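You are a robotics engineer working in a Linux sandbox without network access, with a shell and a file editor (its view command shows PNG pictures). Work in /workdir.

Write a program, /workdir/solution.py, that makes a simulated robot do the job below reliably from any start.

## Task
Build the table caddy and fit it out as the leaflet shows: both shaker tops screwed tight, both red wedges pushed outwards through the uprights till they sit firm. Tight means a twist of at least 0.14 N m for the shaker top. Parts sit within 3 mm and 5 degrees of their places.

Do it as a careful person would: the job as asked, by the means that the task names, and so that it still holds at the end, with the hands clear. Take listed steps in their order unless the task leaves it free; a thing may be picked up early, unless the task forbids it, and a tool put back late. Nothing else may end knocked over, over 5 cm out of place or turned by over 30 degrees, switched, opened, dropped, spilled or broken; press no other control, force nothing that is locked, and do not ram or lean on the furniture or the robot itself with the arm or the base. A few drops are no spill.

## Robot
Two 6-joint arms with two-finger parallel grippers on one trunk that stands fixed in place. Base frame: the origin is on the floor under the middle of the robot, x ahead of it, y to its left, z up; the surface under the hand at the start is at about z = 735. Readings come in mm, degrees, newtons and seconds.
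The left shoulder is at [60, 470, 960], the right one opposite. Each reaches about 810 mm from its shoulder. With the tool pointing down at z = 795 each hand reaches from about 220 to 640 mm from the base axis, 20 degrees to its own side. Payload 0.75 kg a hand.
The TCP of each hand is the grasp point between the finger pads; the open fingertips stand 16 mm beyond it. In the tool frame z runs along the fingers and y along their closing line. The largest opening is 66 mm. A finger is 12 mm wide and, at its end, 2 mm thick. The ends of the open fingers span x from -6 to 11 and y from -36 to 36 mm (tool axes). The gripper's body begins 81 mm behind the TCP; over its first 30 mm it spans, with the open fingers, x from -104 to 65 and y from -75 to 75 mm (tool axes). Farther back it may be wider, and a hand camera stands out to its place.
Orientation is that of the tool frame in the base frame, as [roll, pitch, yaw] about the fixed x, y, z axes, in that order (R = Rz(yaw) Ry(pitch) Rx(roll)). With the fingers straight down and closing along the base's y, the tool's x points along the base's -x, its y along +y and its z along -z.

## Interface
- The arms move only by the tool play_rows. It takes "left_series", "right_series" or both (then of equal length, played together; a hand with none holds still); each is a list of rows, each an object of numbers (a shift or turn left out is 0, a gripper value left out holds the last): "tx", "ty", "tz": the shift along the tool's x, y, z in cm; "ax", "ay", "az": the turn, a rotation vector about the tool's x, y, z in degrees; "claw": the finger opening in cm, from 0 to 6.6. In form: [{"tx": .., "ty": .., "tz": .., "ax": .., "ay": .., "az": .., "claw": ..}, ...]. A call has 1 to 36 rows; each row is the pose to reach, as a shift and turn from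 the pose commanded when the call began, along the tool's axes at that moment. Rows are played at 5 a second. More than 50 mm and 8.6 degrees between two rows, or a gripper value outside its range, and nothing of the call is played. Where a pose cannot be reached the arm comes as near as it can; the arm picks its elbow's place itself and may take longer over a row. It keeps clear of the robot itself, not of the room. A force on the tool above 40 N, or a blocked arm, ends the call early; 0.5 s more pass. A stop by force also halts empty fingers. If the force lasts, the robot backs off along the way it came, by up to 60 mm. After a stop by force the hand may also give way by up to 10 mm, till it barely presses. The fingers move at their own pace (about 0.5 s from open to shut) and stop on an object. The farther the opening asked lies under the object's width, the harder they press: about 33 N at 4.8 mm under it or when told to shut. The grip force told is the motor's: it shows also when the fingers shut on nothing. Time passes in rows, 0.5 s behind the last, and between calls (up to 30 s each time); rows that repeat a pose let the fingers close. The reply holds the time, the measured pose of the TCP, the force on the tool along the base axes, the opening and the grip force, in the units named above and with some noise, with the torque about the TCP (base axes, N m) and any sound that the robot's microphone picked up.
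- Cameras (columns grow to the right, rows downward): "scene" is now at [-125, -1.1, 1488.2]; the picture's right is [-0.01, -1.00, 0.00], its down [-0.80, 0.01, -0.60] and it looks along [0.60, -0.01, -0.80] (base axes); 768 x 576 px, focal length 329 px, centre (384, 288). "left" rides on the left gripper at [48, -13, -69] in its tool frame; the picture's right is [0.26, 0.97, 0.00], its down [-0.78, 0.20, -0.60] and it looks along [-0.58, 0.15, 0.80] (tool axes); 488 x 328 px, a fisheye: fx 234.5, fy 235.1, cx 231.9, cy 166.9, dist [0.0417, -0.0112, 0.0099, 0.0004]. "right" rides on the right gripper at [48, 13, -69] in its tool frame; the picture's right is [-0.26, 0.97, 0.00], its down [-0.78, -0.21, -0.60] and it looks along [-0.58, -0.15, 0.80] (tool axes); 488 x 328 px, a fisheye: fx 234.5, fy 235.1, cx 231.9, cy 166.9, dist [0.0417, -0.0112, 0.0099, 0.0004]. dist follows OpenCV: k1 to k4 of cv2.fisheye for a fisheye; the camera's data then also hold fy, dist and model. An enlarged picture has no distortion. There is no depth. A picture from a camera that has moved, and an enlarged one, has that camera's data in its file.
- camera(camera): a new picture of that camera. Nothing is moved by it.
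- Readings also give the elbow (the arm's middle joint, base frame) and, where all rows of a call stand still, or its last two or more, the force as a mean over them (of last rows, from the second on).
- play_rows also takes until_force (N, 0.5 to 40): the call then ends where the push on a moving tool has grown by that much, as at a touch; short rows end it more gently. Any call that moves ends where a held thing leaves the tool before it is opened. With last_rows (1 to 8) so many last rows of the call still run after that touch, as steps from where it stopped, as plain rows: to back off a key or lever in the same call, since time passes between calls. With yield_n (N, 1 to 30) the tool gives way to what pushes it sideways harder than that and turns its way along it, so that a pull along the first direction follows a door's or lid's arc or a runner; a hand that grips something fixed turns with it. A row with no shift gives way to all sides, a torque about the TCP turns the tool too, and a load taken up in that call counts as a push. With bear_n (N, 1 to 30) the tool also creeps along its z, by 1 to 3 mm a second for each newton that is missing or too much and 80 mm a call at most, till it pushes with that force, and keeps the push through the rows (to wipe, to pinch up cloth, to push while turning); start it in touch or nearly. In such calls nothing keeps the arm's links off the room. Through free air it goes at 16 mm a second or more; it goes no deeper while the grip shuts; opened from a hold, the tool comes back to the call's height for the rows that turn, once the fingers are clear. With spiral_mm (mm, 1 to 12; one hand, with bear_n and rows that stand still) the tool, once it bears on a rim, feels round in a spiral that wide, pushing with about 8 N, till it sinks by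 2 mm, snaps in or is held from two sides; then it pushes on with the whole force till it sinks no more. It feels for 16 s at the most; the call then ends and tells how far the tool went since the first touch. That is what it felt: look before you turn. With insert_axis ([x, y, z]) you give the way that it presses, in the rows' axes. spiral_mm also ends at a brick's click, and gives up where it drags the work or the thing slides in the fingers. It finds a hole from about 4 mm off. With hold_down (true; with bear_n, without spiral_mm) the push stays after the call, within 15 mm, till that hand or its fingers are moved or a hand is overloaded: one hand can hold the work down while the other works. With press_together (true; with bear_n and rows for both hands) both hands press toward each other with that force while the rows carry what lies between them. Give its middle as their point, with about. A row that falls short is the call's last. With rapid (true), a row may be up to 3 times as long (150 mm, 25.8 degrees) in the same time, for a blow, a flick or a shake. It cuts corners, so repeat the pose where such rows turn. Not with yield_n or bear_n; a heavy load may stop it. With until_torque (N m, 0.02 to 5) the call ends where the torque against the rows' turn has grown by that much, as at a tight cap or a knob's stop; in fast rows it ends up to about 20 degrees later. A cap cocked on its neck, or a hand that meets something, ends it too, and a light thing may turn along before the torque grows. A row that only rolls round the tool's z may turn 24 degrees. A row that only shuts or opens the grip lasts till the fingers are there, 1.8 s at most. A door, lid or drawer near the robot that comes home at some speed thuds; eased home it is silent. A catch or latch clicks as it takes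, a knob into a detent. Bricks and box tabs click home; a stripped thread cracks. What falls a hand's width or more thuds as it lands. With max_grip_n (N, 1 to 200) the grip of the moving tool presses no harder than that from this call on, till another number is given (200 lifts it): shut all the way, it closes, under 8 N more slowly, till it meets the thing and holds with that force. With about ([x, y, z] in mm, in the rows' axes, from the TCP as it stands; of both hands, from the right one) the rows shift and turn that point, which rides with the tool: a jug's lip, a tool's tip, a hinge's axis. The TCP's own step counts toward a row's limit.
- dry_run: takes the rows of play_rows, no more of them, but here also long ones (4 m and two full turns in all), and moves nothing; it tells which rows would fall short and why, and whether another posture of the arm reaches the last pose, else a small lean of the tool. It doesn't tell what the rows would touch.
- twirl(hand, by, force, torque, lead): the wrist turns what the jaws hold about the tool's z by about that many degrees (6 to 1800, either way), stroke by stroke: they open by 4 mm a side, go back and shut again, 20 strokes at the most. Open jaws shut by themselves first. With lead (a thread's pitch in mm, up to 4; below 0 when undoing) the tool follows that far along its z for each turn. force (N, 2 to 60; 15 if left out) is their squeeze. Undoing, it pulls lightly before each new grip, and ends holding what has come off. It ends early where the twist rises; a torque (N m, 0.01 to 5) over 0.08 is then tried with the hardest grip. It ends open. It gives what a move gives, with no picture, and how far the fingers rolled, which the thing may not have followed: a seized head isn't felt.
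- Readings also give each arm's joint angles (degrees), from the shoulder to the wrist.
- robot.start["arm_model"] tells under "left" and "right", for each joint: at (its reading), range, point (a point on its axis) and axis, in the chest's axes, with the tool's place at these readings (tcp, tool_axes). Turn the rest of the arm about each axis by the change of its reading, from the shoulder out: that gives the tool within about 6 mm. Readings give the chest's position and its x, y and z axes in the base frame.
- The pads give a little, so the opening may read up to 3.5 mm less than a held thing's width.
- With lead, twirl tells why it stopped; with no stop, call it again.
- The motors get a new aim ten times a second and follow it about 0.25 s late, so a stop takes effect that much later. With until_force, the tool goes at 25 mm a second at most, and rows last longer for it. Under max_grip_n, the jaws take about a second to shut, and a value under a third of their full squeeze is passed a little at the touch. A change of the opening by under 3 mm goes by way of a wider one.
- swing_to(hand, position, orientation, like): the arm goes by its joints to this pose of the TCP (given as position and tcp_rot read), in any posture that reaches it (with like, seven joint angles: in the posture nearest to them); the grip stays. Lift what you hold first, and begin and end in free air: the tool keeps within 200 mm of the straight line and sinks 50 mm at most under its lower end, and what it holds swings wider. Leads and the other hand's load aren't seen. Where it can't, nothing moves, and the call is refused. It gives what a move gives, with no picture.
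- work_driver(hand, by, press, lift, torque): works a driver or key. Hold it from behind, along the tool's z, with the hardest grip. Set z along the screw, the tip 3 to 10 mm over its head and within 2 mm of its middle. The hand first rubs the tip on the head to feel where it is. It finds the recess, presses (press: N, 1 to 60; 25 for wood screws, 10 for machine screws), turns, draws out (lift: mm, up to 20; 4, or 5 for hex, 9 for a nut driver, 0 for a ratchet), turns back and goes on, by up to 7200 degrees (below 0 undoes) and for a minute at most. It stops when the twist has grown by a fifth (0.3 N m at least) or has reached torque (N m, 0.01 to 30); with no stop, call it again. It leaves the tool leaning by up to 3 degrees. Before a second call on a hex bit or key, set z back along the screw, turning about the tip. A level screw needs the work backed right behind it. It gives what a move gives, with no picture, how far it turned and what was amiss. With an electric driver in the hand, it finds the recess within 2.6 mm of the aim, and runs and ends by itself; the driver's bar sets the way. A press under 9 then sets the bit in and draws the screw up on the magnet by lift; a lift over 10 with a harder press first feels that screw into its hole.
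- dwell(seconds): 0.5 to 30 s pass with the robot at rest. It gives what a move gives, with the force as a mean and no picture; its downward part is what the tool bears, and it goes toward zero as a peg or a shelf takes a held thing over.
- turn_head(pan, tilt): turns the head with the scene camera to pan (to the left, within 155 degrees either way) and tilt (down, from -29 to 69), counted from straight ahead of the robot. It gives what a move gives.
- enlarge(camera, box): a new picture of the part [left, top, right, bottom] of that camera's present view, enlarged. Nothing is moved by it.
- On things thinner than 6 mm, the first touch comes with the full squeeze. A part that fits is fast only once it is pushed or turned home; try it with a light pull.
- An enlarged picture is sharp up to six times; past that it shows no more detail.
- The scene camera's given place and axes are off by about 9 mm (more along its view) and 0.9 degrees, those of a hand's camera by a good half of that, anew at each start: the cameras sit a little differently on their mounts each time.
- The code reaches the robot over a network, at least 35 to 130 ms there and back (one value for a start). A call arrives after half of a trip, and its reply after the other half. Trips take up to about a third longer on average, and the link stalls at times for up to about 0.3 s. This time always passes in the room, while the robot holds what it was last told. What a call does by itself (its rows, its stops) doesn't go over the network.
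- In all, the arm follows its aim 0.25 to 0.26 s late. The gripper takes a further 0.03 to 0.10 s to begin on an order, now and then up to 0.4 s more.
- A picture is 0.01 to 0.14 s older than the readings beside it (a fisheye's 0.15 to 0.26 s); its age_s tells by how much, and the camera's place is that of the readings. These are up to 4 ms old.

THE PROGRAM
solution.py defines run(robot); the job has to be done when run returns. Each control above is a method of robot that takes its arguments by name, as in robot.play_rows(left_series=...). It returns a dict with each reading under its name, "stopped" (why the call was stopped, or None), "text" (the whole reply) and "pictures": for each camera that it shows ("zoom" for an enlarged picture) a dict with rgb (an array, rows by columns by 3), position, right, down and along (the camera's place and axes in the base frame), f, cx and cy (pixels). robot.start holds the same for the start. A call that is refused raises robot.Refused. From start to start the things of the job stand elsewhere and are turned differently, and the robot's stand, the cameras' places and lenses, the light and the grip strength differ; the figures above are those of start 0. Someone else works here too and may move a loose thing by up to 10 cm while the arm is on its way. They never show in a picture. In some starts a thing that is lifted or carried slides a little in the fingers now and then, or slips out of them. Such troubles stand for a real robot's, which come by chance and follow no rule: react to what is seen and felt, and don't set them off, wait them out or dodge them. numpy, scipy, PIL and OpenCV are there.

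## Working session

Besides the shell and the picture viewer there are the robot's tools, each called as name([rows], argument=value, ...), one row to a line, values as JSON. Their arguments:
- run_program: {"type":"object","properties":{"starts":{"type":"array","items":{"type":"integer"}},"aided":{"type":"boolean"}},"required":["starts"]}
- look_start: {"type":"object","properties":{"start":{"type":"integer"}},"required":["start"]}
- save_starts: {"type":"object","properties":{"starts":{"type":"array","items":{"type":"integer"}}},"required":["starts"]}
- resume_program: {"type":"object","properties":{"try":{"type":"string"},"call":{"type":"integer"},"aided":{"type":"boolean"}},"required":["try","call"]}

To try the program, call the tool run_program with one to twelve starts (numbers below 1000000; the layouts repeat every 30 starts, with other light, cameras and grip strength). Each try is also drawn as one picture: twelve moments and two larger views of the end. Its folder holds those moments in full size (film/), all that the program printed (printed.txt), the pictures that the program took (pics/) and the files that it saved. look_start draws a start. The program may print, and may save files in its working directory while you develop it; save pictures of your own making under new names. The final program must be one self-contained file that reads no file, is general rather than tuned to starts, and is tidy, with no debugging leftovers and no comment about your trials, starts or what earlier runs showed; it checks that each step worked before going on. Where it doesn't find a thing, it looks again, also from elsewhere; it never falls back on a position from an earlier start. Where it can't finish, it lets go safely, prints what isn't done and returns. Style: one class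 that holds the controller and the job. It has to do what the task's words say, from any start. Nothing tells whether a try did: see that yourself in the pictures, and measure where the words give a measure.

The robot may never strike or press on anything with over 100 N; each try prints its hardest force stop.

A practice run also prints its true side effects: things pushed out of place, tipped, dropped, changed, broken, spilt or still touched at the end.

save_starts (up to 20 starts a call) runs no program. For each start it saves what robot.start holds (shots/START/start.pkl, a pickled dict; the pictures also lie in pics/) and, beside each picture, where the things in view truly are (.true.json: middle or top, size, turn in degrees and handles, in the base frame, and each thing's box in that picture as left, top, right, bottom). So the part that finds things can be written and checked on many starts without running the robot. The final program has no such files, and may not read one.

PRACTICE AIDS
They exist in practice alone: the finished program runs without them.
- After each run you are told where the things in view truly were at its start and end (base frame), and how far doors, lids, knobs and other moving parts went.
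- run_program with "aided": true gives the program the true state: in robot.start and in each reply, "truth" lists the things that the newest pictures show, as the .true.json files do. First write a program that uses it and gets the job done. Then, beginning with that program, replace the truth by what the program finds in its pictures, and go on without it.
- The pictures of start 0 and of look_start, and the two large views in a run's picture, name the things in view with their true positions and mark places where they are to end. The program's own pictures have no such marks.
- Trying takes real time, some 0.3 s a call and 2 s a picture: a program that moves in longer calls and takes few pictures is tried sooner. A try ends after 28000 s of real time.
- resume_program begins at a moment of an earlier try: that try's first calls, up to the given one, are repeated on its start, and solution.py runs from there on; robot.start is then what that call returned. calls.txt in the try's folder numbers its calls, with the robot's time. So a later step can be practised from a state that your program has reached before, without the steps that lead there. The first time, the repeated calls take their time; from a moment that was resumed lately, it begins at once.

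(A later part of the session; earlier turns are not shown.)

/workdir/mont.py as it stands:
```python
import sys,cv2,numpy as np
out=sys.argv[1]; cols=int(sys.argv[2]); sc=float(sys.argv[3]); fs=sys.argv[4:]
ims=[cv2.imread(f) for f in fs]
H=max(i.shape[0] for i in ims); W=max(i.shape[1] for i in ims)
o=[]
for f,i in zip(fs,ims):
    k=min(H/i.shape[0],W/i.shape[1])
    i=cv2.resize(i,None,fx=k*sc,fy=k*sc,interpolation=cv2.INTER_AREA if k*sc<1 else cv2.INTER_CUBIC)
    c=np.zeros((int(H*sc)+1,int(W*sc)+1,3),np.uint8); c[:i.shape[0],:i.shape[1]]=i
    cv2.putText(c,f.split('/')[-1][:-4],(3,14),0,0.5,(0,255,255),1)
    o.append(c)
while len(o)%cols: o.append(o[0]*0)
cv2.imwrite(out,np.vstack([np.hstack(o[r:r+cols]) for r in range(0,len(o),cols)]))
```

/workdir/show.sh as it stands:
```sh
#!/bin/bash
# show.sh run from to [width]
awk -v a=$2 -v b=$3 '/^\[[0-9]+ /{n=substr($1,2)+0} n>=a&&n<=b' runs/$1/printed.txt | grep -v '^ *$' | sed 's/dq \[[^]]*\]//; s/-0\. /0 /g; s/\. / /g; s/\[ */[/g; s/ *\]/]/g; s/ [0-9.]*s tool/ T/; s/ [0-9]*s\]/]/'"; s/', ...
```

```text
truly, at the start (base frame, mm): caddy base middle [481.0, 50.0, 743.0], turned -18.0 degrees; pierced plate middle [515.0, 350.0, 755.0], turned -90.0 degrees; handle bar middle [272.0, 33.0, 742.0], turned 88.0 degrees; dark upright middle [570.0, -160.0, 852.0], turned -90.0 degrees; red wedge middle [276.0, -250.0, 743.0], turned -110.0 degrees; lacquered holder middle [338.0, 280.0, 794.0], turned -117.0 degrees; spice shaker middle [553.0, -357.0, 772.0], turned -28.0 degrees; dark upright middle [570.0, -240.0, 852.0], turned -90.0 degrees; red wedge middle [667.0, -132.0, 743.0], turned -141.0 degrees; lacquered holder middle [335.0, 495.0, 794.0], turned 110.0 degrees; spice shaker middle [421.0, -235.0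, 772.0], turned 14.0 degrees; toothpick pot middle [427.0, -298.0, 766.0], turned 33.0 degrees; shaker top middle [661.0, -395.0, 743.0], turned -10.0 degrees; shaker top middle [416.0, -390.0, 743.0], turned -16.0 degrees
truly, at the end (base frame, mm): caddy base middle [407.0, 14.0, 743.0], turned -68.0 degrees; pierced plate middle [408.0, 14.0, 785.0], turned -68.0 degrees; handle bar middle [513.0, 594.0, 742.0], turned 167.0 degrees; dark upright middle [368.0, 115.0, 850.0], turned -69.0 degrees; red wedge middle [276.0, -250.0, 743.0], turned -110.0 degrees; lacquered holder middle [444.0, 77.0, 810.0], turned 22.0 degrees; spice shaker middle [332.0, 56.0, 788.0], turned -4.0 degrees; dark upright middle [447.0, -86.0, 850.0], turned -68.0 degrees; red wedge middle [667.0, -132.0, 743.0], turned -141.0 degrees; lacquered holder middle [478.0, -8.0, 810.0], turned 112.0 degrees; spice shaker middle [379.0, -68.0, 788.0], turned 75.0 degrees; toothpick pot middle [355.0, -7.0, 782.0], turned -6.0 degrees; shaker top middle [661.0, -395.0, 743.0], turned -10.0 degrees; shaker top middle [332.0, 56.0, 823.0], turned -57.0 degrees
                                                                                                                                                                                                                                                                                                                                                                                                                                                                                                                                                                                                                                                                                                                                                                                                                                                                                                                                                                                                                                                                                                                                                                                                                                                                                         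                                                                                                                                                                                                                                                                                                                                                                                                                                                                                                                                                                                                                                   
EVENTS 113 the base is not where it was ['drag', 'take_hold', 'reach'] ; 567 the hands can't hold the shaker and its top at once ['tighten'] ; 604 the hands can't hold the shaker and its top at once ['tighten'] ; 645 the hands can't hold the shaker and its top at once ['tighten'] ; 687 the hands can't hold the shaker and its top at once ['tighten'] ; 727 the hands can't hold the shaker and its top at once ['tighten'] ; 761 the hands can't hold the shaker and its top at once ['tighten']
END fastening the left shaker top up1.7 up0.5 pl1.0 ho1.7 ho1.2 po0.1 sh2.4 sh0.8 to2.4 to133.1 ba618.2/55 we-296.2(419.9)/138 we+132.3(303.7)/73 wall 1355

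start 8: the program ran to its end; ended at 1423 s after 619 calls; force stops 0; side effects: tc post on the floor; picture: runs/031_start8/film.png
truly, at the start (base frame, mm): caddy base middle [539.0, 19.0, 743.0], turned 3.0 degrees; pierced plate middle [515.0, 300.0, 755.0], turned -90.0 degrees; handle bar middle [319.0, -5.0, 742.0], turned 95.0 degrees; dark upright middle [570.0, -210.0, 852.0], turned -90.0 degrees; red wedge middle [454.0, -231.0, 743.0], turned -55.0 degrees; lacquered holder middle [340.0, 204.0, 794.0], turned -31.0 degrees; spice shaker middle [414.0, -389.0, 772.0], turned -118.0 degrees; dark upright middle [570.0, -290.0, 852.0], turned -90.0 degrees; red wedge middle [515.0, -387.0, 743.0], turned -101.0 degrees; lacquered holder middle [334.0, 359.0, 794.0], turned -148.0 degrees; spice shaker middle [482.0, -317.0, 772.0], turned -88.0 degrees; toothpick pot middle [393.0, -280.0, 766.0], turned 35.0 degrees; shaker top middle [476.0, -137.0, 743.0], turned 52.0 degrees; shaker top middle [740.0, -275.0, 743.0], turned 162.0 degrees
truly, at the end (base frame, mm): caddy base middle [405.0, 7.0, 743.0], turned -80.0 degrees; pierced plate middle [515.0, 300.0, 755.0], turned -90.0 degrees; handle bar middle [421.0, 519.0, 742.0], turned -167.0 degrees; dark upright middle [118.0, 160.0, 52.0], turned 49.0 degrees; red wedge middle [454.0, -231.0, 743.0], turned -55.0 degrees; lacquered holder middle [340.0, 204.0, 794.0], turned -31.0 degrees; spice shaker middle [414.0, -389.0, 772.0], turned -118.0 degrees; dark upright middle [-86.0, 444.0, 6.0], turned 136.0 degrees; red wedge middle [515.0, -387.0, 743.0], turned -101.0 degrees; lacquered holder middle [334.0, 359.0, 794.0], turned -148.0 degrees; spice shaker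 middle [482.0, -317.0, 772.0], turned -88.0 degrees; toothpick pot middle [393.0, -280.0, 766.0], turned 35.0 degrees; shaker top middle [300.0, -343.0, 743.0], turned -11.0 degrees; shaker top middle [740.0, -275.0, 743.0], turned 162.0 degrees
                                                                                                                                                                                                                                                                                                                                                                                                                                                                                                                                                                                                                                                                                                                                                                                                                                                                                                                                                                                                                                                                                                                                                                                                                                                                                                                                                                                                                                                                                                                                                                                                                                                                                                                                                                                                                                                                                                                                                                                                                                                                                              
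EVENTS 203 the left upright does not sit right [] ; 210 LOST upright ; 288 the left upright does not sit right [] ; 295 LOST upright ; 369 the left upright is not to be found [] ; 453 the left upright is not to be found [] ; 531 the left upright is not to be found [] ; 616 the left upright is not to be found []
END left upright up741.8/90 up798.0/90 pl314.4/10 ho182.1/41 ho266.3/41 po281.1 sh405.9 sh277.4 to414.9 to293.2 ba545.0/87 we-343.4(397.5)/155 we+142.4(245.6)/25 wall 1380

start 11: the program ran to its end; ended at 1409 s after 868 calls; force stops 0; side effects: none; picture: runs/031_start11/film.png
truly, at the start (base frame, mm): caddy base middle [572.0, -17.0, 743.0], turned -101.0 degrees; pierced plate middle [565.0, 300.0, 755.0], turned -90.0 degrees; handle bar middle [373.0, -8.0, 742.0], turned -87.0 degrees; dark upright middle [620.0, -210.0, 852.0], turned -90.0 degrees; red wedge middle [456.0, -253.0, 743.0], turned 170.0 degrees; lacquered holder middle [395.0, 202.0, 794.0], turned -62.0 degrees; spice shaker middle [460.0, -313.0, 772.0], turned -48.0 degrees; dark upright middle [620.0, -290.0, 852.0], turned -90.0 degrees; red wedge middle [531.0, -424.0, 743.0], turned -61.0 degrees; lacquered holder middle [388.0, 388.0, 794.0], turned -154.0 degrees; spice shaker middle [407.0, -197.0, 772.0], turned 100.0 degrees; toothpick pot middle [539.0, -266.0, 766.0], turned 166.0 degrees; shaker top middle [432.0, -521.0, 743.0], turned -110.0 degrees; shaker top middle [370.0, -268.0, 743.0], turned 169.0 degrees
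truly, at the end (base frame, mm): caddy base middle [415.0, 2.0, 743.0], turned -92.0 degrees; pierced plate middle [415.0, 3.0, 785.0], turned -92.0 degrees; handle bar middle [415.0, 3.0, 928.0], turned 89.0 degrees; dark upright middle [412.0, -106.0, 850.0], turned -92.0 degrees; red wedge middle [412.0, -100.0, 943.0], turned -91.0 degrees; lacquered holder middle [473.0, 48.0, 810.0], turned -91.0 degrees; spice shaker middle [357.0, -60.0, 788.0], turned 102.0 degrees; dark upright middle [418.0, 110.0, 850.0], turned -92.0 degrees; red wedge middle [418.0, 105.0, 943.0], turned 88.0 degrees; lacquered holder middle [471.0, -44.0, 810.0], turned 179.0 degrees; spice shaker middle [361.0, 71.0, 788.0], turned 157.0 degrees; toothpick pot middle [358.0, 5.0, 782.0], turned -132.0 degrees; shaker top middle [357.0, -60.0, 823.0], turned 11.0 degrees; shaker top middle [361.0, 71.0, 823.0], turned 136.0 degrees
                                                                                                                                                                                                                                                                                                                                                                                                                                                                                                                                                                                                                                                                                                                                                                                                                                                                                                                                                                                                                                                                                                                                                                                                                                                                                                                                                                                                                                                                                                                              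                                                                                                                                                                                                                                                                                                                                                                                                                                                                                                                                                                                                                                                                                                                                                                                                                                                                                                                                                  
EVENTS 
END ok up0.8 up0.8 pl1.0 ho2.1 ho2.1 po1.5 sh1.1 sh2.0 to1.2 to2.0 ba1.0 we+2.5(2.6) we+1.5(1.6) wall 1557

start 14: the program ran to its end; ended at 1527 s after 1008 calls; force stops 0; side effects: none; picture: runs/031_start14/film.png
truly, at the start (base frame, mm): caddy base middle [523.0, 4.0, 743.0], turned -18.0 degrees; pierced plate middle [515.0, 300.0, 755.0], turned -90.0 degrees; handle bar middle [335.0, 0.0, 742.0], turned -90.0 degrees; dark upright middle [570.0, -210.0, 852.0], turned -90.0 degrees; red wedge middle [379.0, -194.0, 743.0], turned -169.0 degrees; lacquered holder middle [339.0, 261.0, 794.0], turned -125.0 degrees; spice shaker middle [276.0, 26.0, 772.0], turned 159.0 degrees; dark upright middle [570.0, -290.0, 852.0], turned -90.0 degrees; red wedge middle [466.0, -166.0, 743.0], turned -27.0 degrees; lacquered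 holder middle [342.0, 428.0, 794.0], turned -129.0 degrees; spice shaker middle [664.0, -488.0, 772.0], turned 89.0 degrees; toothpick pot middle [385.0, -314.0, 766.0], turned 74.0 degrees; shaker top middle [430.0, -470.0, 743.0], turned -43.0 degrees; shaker top middle [566.0, -436.0, 743.0], turned 78.0 degrees
truly, at the end (base frame, mm): caddy base middle [394.0, -36.0, 743.0], turned -92.0 degrees; pierced plate middle [394.0, -36.0, 785.0], turned -92.0 degrees; handle bar middle [394.0, -36.0, 928.0], turned 88.0 degrees; dark upright middle [397.0, 72.0, 850.0], turned -92.0 degrees; red wedge middle [391.0, -140.0, 943.0], turned -92.0 degrees; lacquered holder middle [449.0, -82.0, 810.0], turned 88.0 degrees; spice shaker middle [339.0, 33.0, 788.0], turned 33.0 degrees; dark upright middle [391.0, -144.0, 850.0], turned -92.0 degrees; red wedge middle [397.0, 67.0, 943.0], turned 87.0 degrees; lacquered holder middle [452.0, 9.0, 810.0], turned 88.0 degrees; spice shaker middle [337.0, -99.0, 788.0], turned 139.0 degrees; toothpick pot middle [337.0, -34.0, 782.0], turned 15.0 degrees; shaker top middle [337.0, -99.0, 823.0], turned 112.0 degrees; shaker top middle [339.0, 33.0, 823.0], turned -9.0 degrees
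                                                                                                                                                                                                                                                                                                                                                                                                                                                                                                                                                                                                                                                                                                                                                                                                                                                                                                                                                                                                                                                                                                                                                                                                                                                                                                                                                                                                                                                                                                                                                                                                                                                                                                                                                                                                                                                                                                                                                                                                                                                                                                                                                                                                                                                                                                                                                                                                                                                                                
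EVENTS 
END ok up0.8 up0.8 pl0.0 ho1.2 ho2.0 po1.0 sh1.7 sh1.6 to1.7 to1.6 ba0.0 we+2.5(2.6) we+3.5(3.6) wall 1689

start 20: the program ran to its end; ended at 1335 s after 604 calls; force stops 0; side effects: none; picture: runs/031_start20/film.png
truly, at the start (base frame, mm): caddy base middle [543.0, -54.0, 743.0], turned -91.0 degrees; pierced plate middle [565.0, 250.0, 755.0], turned -90.0 degrees; handle bar middle [343.0, -43.0, 742.0], turned -88.0 degrees; dark upright middle [620.0, -260.0, 852.0], turned -90.0 degrees; red wedge middle [489.0, -323.0, 743.0], turned 73.0 degrees; lacquered holder middle [379.0, 159.0, 794.0], turned 129.0 degrees; spice shaker middle [448.0, -485.0, 772.0], turned 131.0 degrees; dark upright middle [620.0, -340.0, 852.0], turned -90.0 degrees; red wedge middle [420.0, -327.0, 743.0], turned -4.0 degrees; lacquered holder middle [422.0, 432.0, 794.0], turned 2.0 degrees; spice shaker middle [348.0, -475.0, 772.0], turned 149.0 degrees; toothpick pot middle [714.0, -409.0, 766.0], turned -99.0 degrees; shaker top middle [391.0, -262.0, 743.0], turned -129.0 degrees; shaker top middle [640.0, -457.0, 743.0], turned 89.0 degrees
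truly, at the end (base frame, mm): caddy base middle [414.0, -30.0, 743.0], turned -92.0 degrees; pierced plate middle [565.0, 250.0, 755.0], turned -90.0 degrees; handle bar middle [578.0, -598.0, 742.0], turned -163.0 degrees; dark upright middle [123.0, 198.0, 52.0], turned 68.0 degrees; red wedge middle [489.0, -323.0, 743.0], turned 73.0 degrees; lacquered holder middle [360.0, 270.0, 794.0], turned 90.0 degrees; spice shaker middle [448.0, -485.0, 772.0], turned 131.0 degrees; dark upright middle [419.0, 78.0, 850.0], turned -92.0 degrees; red wedge middle [420.0, -327.0, 743.0], turned -4.0 degrees; lacquered holder middle [422.0, 432.0, 794.0], turned 2.0 degrees; spice shaker middle [348.0, -475.0, 772.0], turned 149.0 degrees; toothpick pot middle [714.0, -409.0, 766.0], turned -99.0 degrees; shaker top middle [391.0, -262.0, 743.0], turned -129.0 degrees; shaker top middle [640.0, -457.0, 743.0], turned 89.0 degrees
                                                                                                                                                                                                                                                                                                                                                                                                                                                                                                                                                                                                                                                                                                                                                                                                                                                                                                                                                                                                                                                                                                                                                                                                                                                                                                                                                                                                                                                                                                                  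                                                                                                                                                                                                                                                                                                                                                                                                                                                                                                                                                       
EVENTS 199 the left upright does not sit right [] ; 206 LOST upright ; 316 the right upright is not to be found [] ; 373 the right upright is not to be found [] ; 431 the right upright is not to be found [] ; 489 the right upright is not to be found [] ; 546 the right upright is not to be found [] ; 600 the right upright is not to be found []
END right upright up1.2 up216.1 pl319.5/2 ho280.1/2 ho365.1/2 po521.6 sh513.3 sh381.4 to312.0 to189.5 ba619.8/71 we-397.1(444.9)/92 we+196.1(280.6)/88 wall 1270

start 22: the program ran to its end; ended at 1462 s after 931 calls; force stops 0; side effects: none; picture: runs/031_start22/film.png
truly, at the start (base frame, mm): caddy base middle [504.0, 7.0, 743.0], turned -88.0 degrees; pierced plate middle [515.0, 300.0, 755.0], turned -90.0 degrees; handle bar middle [337.0, -17.0, 742.0], turned 100.0 degrees; dark upright middle [570.0, -210.0, 852.0], turned -90.0 degrees; red wedge middle [706.0, -321.0, 743.0], turned -133.0 degrees; lacquered holder middle [317.0, 262.0, 794.0], turned 158.0 degrees; spice shaker middle [360.0, -417.0, 772.0], turned 94.0 degrees; dark upright middle [570.0, -290.0, 852.0], turned -90.0 degrees; red wedge middle [434.0, -426.0, 743.0], turned -116.0 degrees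; lacquered holder middle [441.0, 507.0, 794.0], turned -71.0 degrees; spice shaker middle [569.0, -412.0, 772.0], turned 163.0 degrees; toothpick pot middle [443.0, -215.0, 766.0], turned 55.0 degrees; shaker top middle [647.0, -94.0, 743.0], turned 177.0 degrees; shaker top middle [368.0, -334.0, 743.0], turned -126.0 degrees
truly, at the end (base frame, mm): caddy base middle [405.0, -7.0, 743.0], turned -80.0 degrees; pierced plate middle [406.0, -6.0, 785.0], turned -80.0 degrees; handle bar middle [405.0, -7.0, 928.0], turned -80.0 degrees; dark upright middle [386.0, 99.0, 850.0], turned -79.0 degrees; red wedge middle [423.0, -108.0, 943.0], turned -78.0 degrees; lacquered holder middle [470.0, -42.0, 810.0], turned 10.0 degrees; spice shaker middle [339.0, 48.0, 788.0], turned 66.0 degrees; dark upright middle [425.0, -113.0, 850.0], turned -80.0 degrees; red wedge middle [387.0, 93.0, 944.0], turned 99.0 degrees; lacquered holder middle [453.0, 49.0, 810.0], turned 100.0 degrees; spice shaker middle [363.0, -81.0, 788.0], turned -72.0 degrees; toothpick pot middle [351.0, -17.0, 782.0], turned 2.0 degrees; shaker top middle [339.0, 48.0, 823.0], turned -2.0 degrees; shaker top middle [363.0, -81.0, 823.0], turned -100.0 degrees
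                                                                                                                                                                                                                                                                                                                                                                                                                                                                                                                                                                                                                                                                                                                                                                                                                                                                                                                                                                                                                                                                                                                                                                                                                                                                                                                                                                                                                                                                                                                                                                                                                                                                                                                                                                                                                                                                                                                                                                                                                                                                                                                                                                                                                                                                                                                                                                                
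EVENTS 76 the handle bar is not where it was ['make_room', 'set_aside', 'pick',  ; 82 LOST handle bar
END ok up0.4 up1.3 pl1.4 ho0.8 ho1.0 po1.2 sh0.7 sh1.8 to0.7 to1.9 ba0.0 we+1.1(1.2) we+2.1(2.1)/2 wall 1602

start 24: the program ran to its end; ended at 1731 s after 1093 calls; force stops 0; side effects: none; picture: runs/031_start24/film.png
truly, at the start (base frame, mm): caddy base middle [493.0, -116.0, 743.0], turned -92.0 degrees; pierced plate middle [515.0, 200.0, 755.0], turned -90.0 degrees; handle bar middle [330.0, -105.0, 742.0], turned -85.0 degrees; dark upright middle [570.0, -310.0, 852.0], turned -90.0 degrees; red wedge middle [549.0, -537.0, 743.0], turned 166.0 degrees; lacquered holder middle [339.0, 124.0, 794.0], turned -146.0 degrees; spice shaker middle [384.0, -405.0, 772.0], turned -48.0 degrees; dark upright middle [570.0, -390.0, 852.0], turned -90.0 degrees; red wedge middle [500.0, -318.0, 743.0], turned -95.0 degrees; lacquered holder middle [348.0, 366.0, 794.0], turned 40.0 degrees; spice shaker middle [656.0, -254.0, 772.0], turned 80.0 degrees; toothpick pot middle [650.0, -471.0, 766.0], turned -145.0 degrees; shaker top middle [711.0, -380.0, 743.0], turned -104.0 degrees; shaker top middle [391.0, -317.0, 743.0], turned -85.0 degrees
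truly, at the end (base frame, mm): caddy base middle [407.0, -34.0, 743.0], turned -103.0 degrees; pierced plate middle [407.0, -33.0, 785.0], turned -104.0 degrees; handle bar middle [407.0, -33.0, 928.0], turned 77.0 degrees; dark upright middle [382.0, -139.0, 850.0], turned 77.0 degrees; red wedge middle [383.0, -133.0, 943.0], turned -104.0 degrees; lacquered holder middle [473.0, 0.0, 810.0], turned -104.0 degrees; spice shaker middle [369.0, 45.0, 788.0], turned 146.0 degrees; dark upright middle [432.0, 72.0, 850.0], turned -103.0 degrees; red wedge middle [431.0, 66.0, 943.0], turned 76.0 degrees; lacquered holder middle [452.0, -90.0, 810.0], turned 76.0 degrees; spice shaker middle [338.0, -83.0, 788.0], turned 157.0 degrees; toothpick pot middle [353.0, -19.0, 782.0], turned 175.0 degrees; shaker top middle [338.0, -83.0, 823.0], turned -10.0 degrees; shaker top middle [369.0, 45.0, 823.0], turned -144.0 degrees
                                                                                                                                                                                                                                                                                                                                                                                                                                                                                                                                                                                                                                                                                                                                                                                                                                                                                                                                                                                                                                                                                                                                                                                                                                                                                                                                                                                                                                                                                                                     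                                                                                                                                                                                                                                                                                                                                                                                                                                                                                                                       
EVENTS 314 there is no place to set the holder down ['choose', 'set_aside'] ; 325 there is no place to set the holder down ['choose', 'set_aside'] ; 334 there is no place to set the holder down ['choose', 'set_aside'] ; 776 the hands can't hold the shaker and its top at once ['tighten'] ; 816 the hands can't hold the shaker and its top at once ['tighten'] ; 853 the hands can't hold the shaker and its top at once ['tighten']
END ok up1.0 up0.7 pl1.0 ho2.0 ho1.7 po2.5 sh2.7 sh2.7 to2.7 to2.8 ba1.0 we+2.3(2.5) we+1.4(1.8) wall 1978
```

```bash
cd /workdir
./show.sh 031_start8 172 204 215 | grep -v "measure \[sss\]" | sed 's/| base.*//' | head -40; python3 mont.py pics/m.png 2 0.62 $(ls runs/031_start8/dbg/0{18,19,20}*.jpg | awk -F/ '$4<"0204"' | tail -6)
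```

```text
[174] measure [sr] m0.91 n253 s0.5 T [0 0 0 0 0 0.] | upright m0.85 n150 [1.6 0.2 -0.7 0 -0.7 -0.1] 
[179] drive r 6 contact err [0.1 0.2 4.7 0.1 -0.1 0.3] F [-2.0, -2.9, 4.0] T [-0.14, 0.21, -0.13] w 11.1
[181] measure [sr] m0.91 n200 s0.4 T [0 -0.1 0 0 0 0] | upright m0.80 n90 [-1.9 0 0.7 0.1 0.7 -0.2] 
[182] drive r 7 contact err [-0.6 2.7 13 0.2 -0.8 0.7] F [-0.6, 0.5, 8.4] T [-0.25, 0.15, -0.14] w 11.1
[182] >> rub right
[183] drive r 14 contact err [-1 1.9 6 0.3 -0.3 0.3] F [3.0, 10.9, 0.5] T [-0.08, 0.09, -0.1] w 11.1
[184] drive r 7 contact err [-0.4 2.8 12.9 0.5 -1.1 0.7] F [-0.9, 0.0, 8.0] T [-0.18, 0.15, -0.12] w 11.1
[184] >> rub right
[185] drive r 14 contact err [-0.4 1 6 0.1 -0.4 0.4] F [3.2, 11.8, 0.2] T [-0.1, 0.05, -0.12] w 11.1
[187] measure [sr] m0.91 n198 s0.5 T [0 0.1 0.1 0 0 0] | upright m0.81 n91 [-1.2 -0.4 -0.4 -0.2 0.7 0.1] 
[188] drive r 7 contact err [-0.9 3 12.4 0.2 -1 1] F [-1.1, -1.4, 7.8] T [-0.13, 0.12, -0.04] w 11.1
[188] >> rub right
[189] drive r 14 contact err [-0.9 1.5 6 0.4 -0.4 0.3] F [3.3, 11.3, 2.7] T [-0.09, 0.21, -0.1] w 11.1
[190] drive r 7 contact err [-0.3 2.7 12.5 0.6 -1.2 0.6] F [-1.1, 1.9, 8.0] T [-0.2, 0.15, -0.12] w 11.1
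[190] >> rub right
[191] drive r 14 contact err [-0.7 1.6 6 0.1 -0.4 0.2] F [2.9, 11.9, 1.4] T [-0.13, 0.11, -0.11] w 11.1
[193] measure [sr] m0.92 n251 s0.6 T [0.1 0.1 0.1 0 0 0] | upright m0.87 n150 [-3.5 -1.3 0.4 -0.5 1.3 0] 
[194] drive r 7 contact err [-0.4 3.6 12.6 0.1 -1 0.8] F [-0.9, 1.3, 8.7] T [-0.18, 0.07, -0.12] w 11.1
[194] >> rub right
[195] drive r 14 contact err [-0.1 1.6 6 0 -0.2 0.2] F [2.4, 9.0, 0.1] T [-0.17, -0.02, -0.09] w 11.1
[196] drive r 7 contact err [0.3 2.7 12.3 0.4 -1.4 0.6] F [-0.4, 3.8, 9.0] T [-0.19, 0.09, -0.13] w 11.1
[196] >> rub right
[197] drive r 14 contact err [-0.6 2.2 6.2 0.2 -0.3 0.3] F [2.7, 11.6, 0.4] T [-0.08, 0.02, -0.13] w 11.1
[199] measure [sr] m0.92 n185 s1.1 T [-0.1 0 -0.1 0 0 0] | upright m0.84 n89 [-8.5 -1 1.1 -0.4 3.1 0.4] 
[199] >> release right
[200] grip 29.6 w 29.1 F 0.0
[203] measure [sr] m0.51 n252 s4.0 T [0 -0.5 -0.2 0 0 0] | upright m0.27 n171 [1.2 7.1 0.9 -0.1 0.1 0.4] 
[203] measure [sr] m0.61 n190 s2.5 T [0 -0.1 -0.1 0 0 0] | upright m0.33 n109 [2.6 9.9 5 0.4 0.5 0] 
left upright: the left upright does not sit right
[203] >> recover
[203] !! the left upright does not sit right []
[204] TRUTH base [405 7 735.] -80
[204] SEEN
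```

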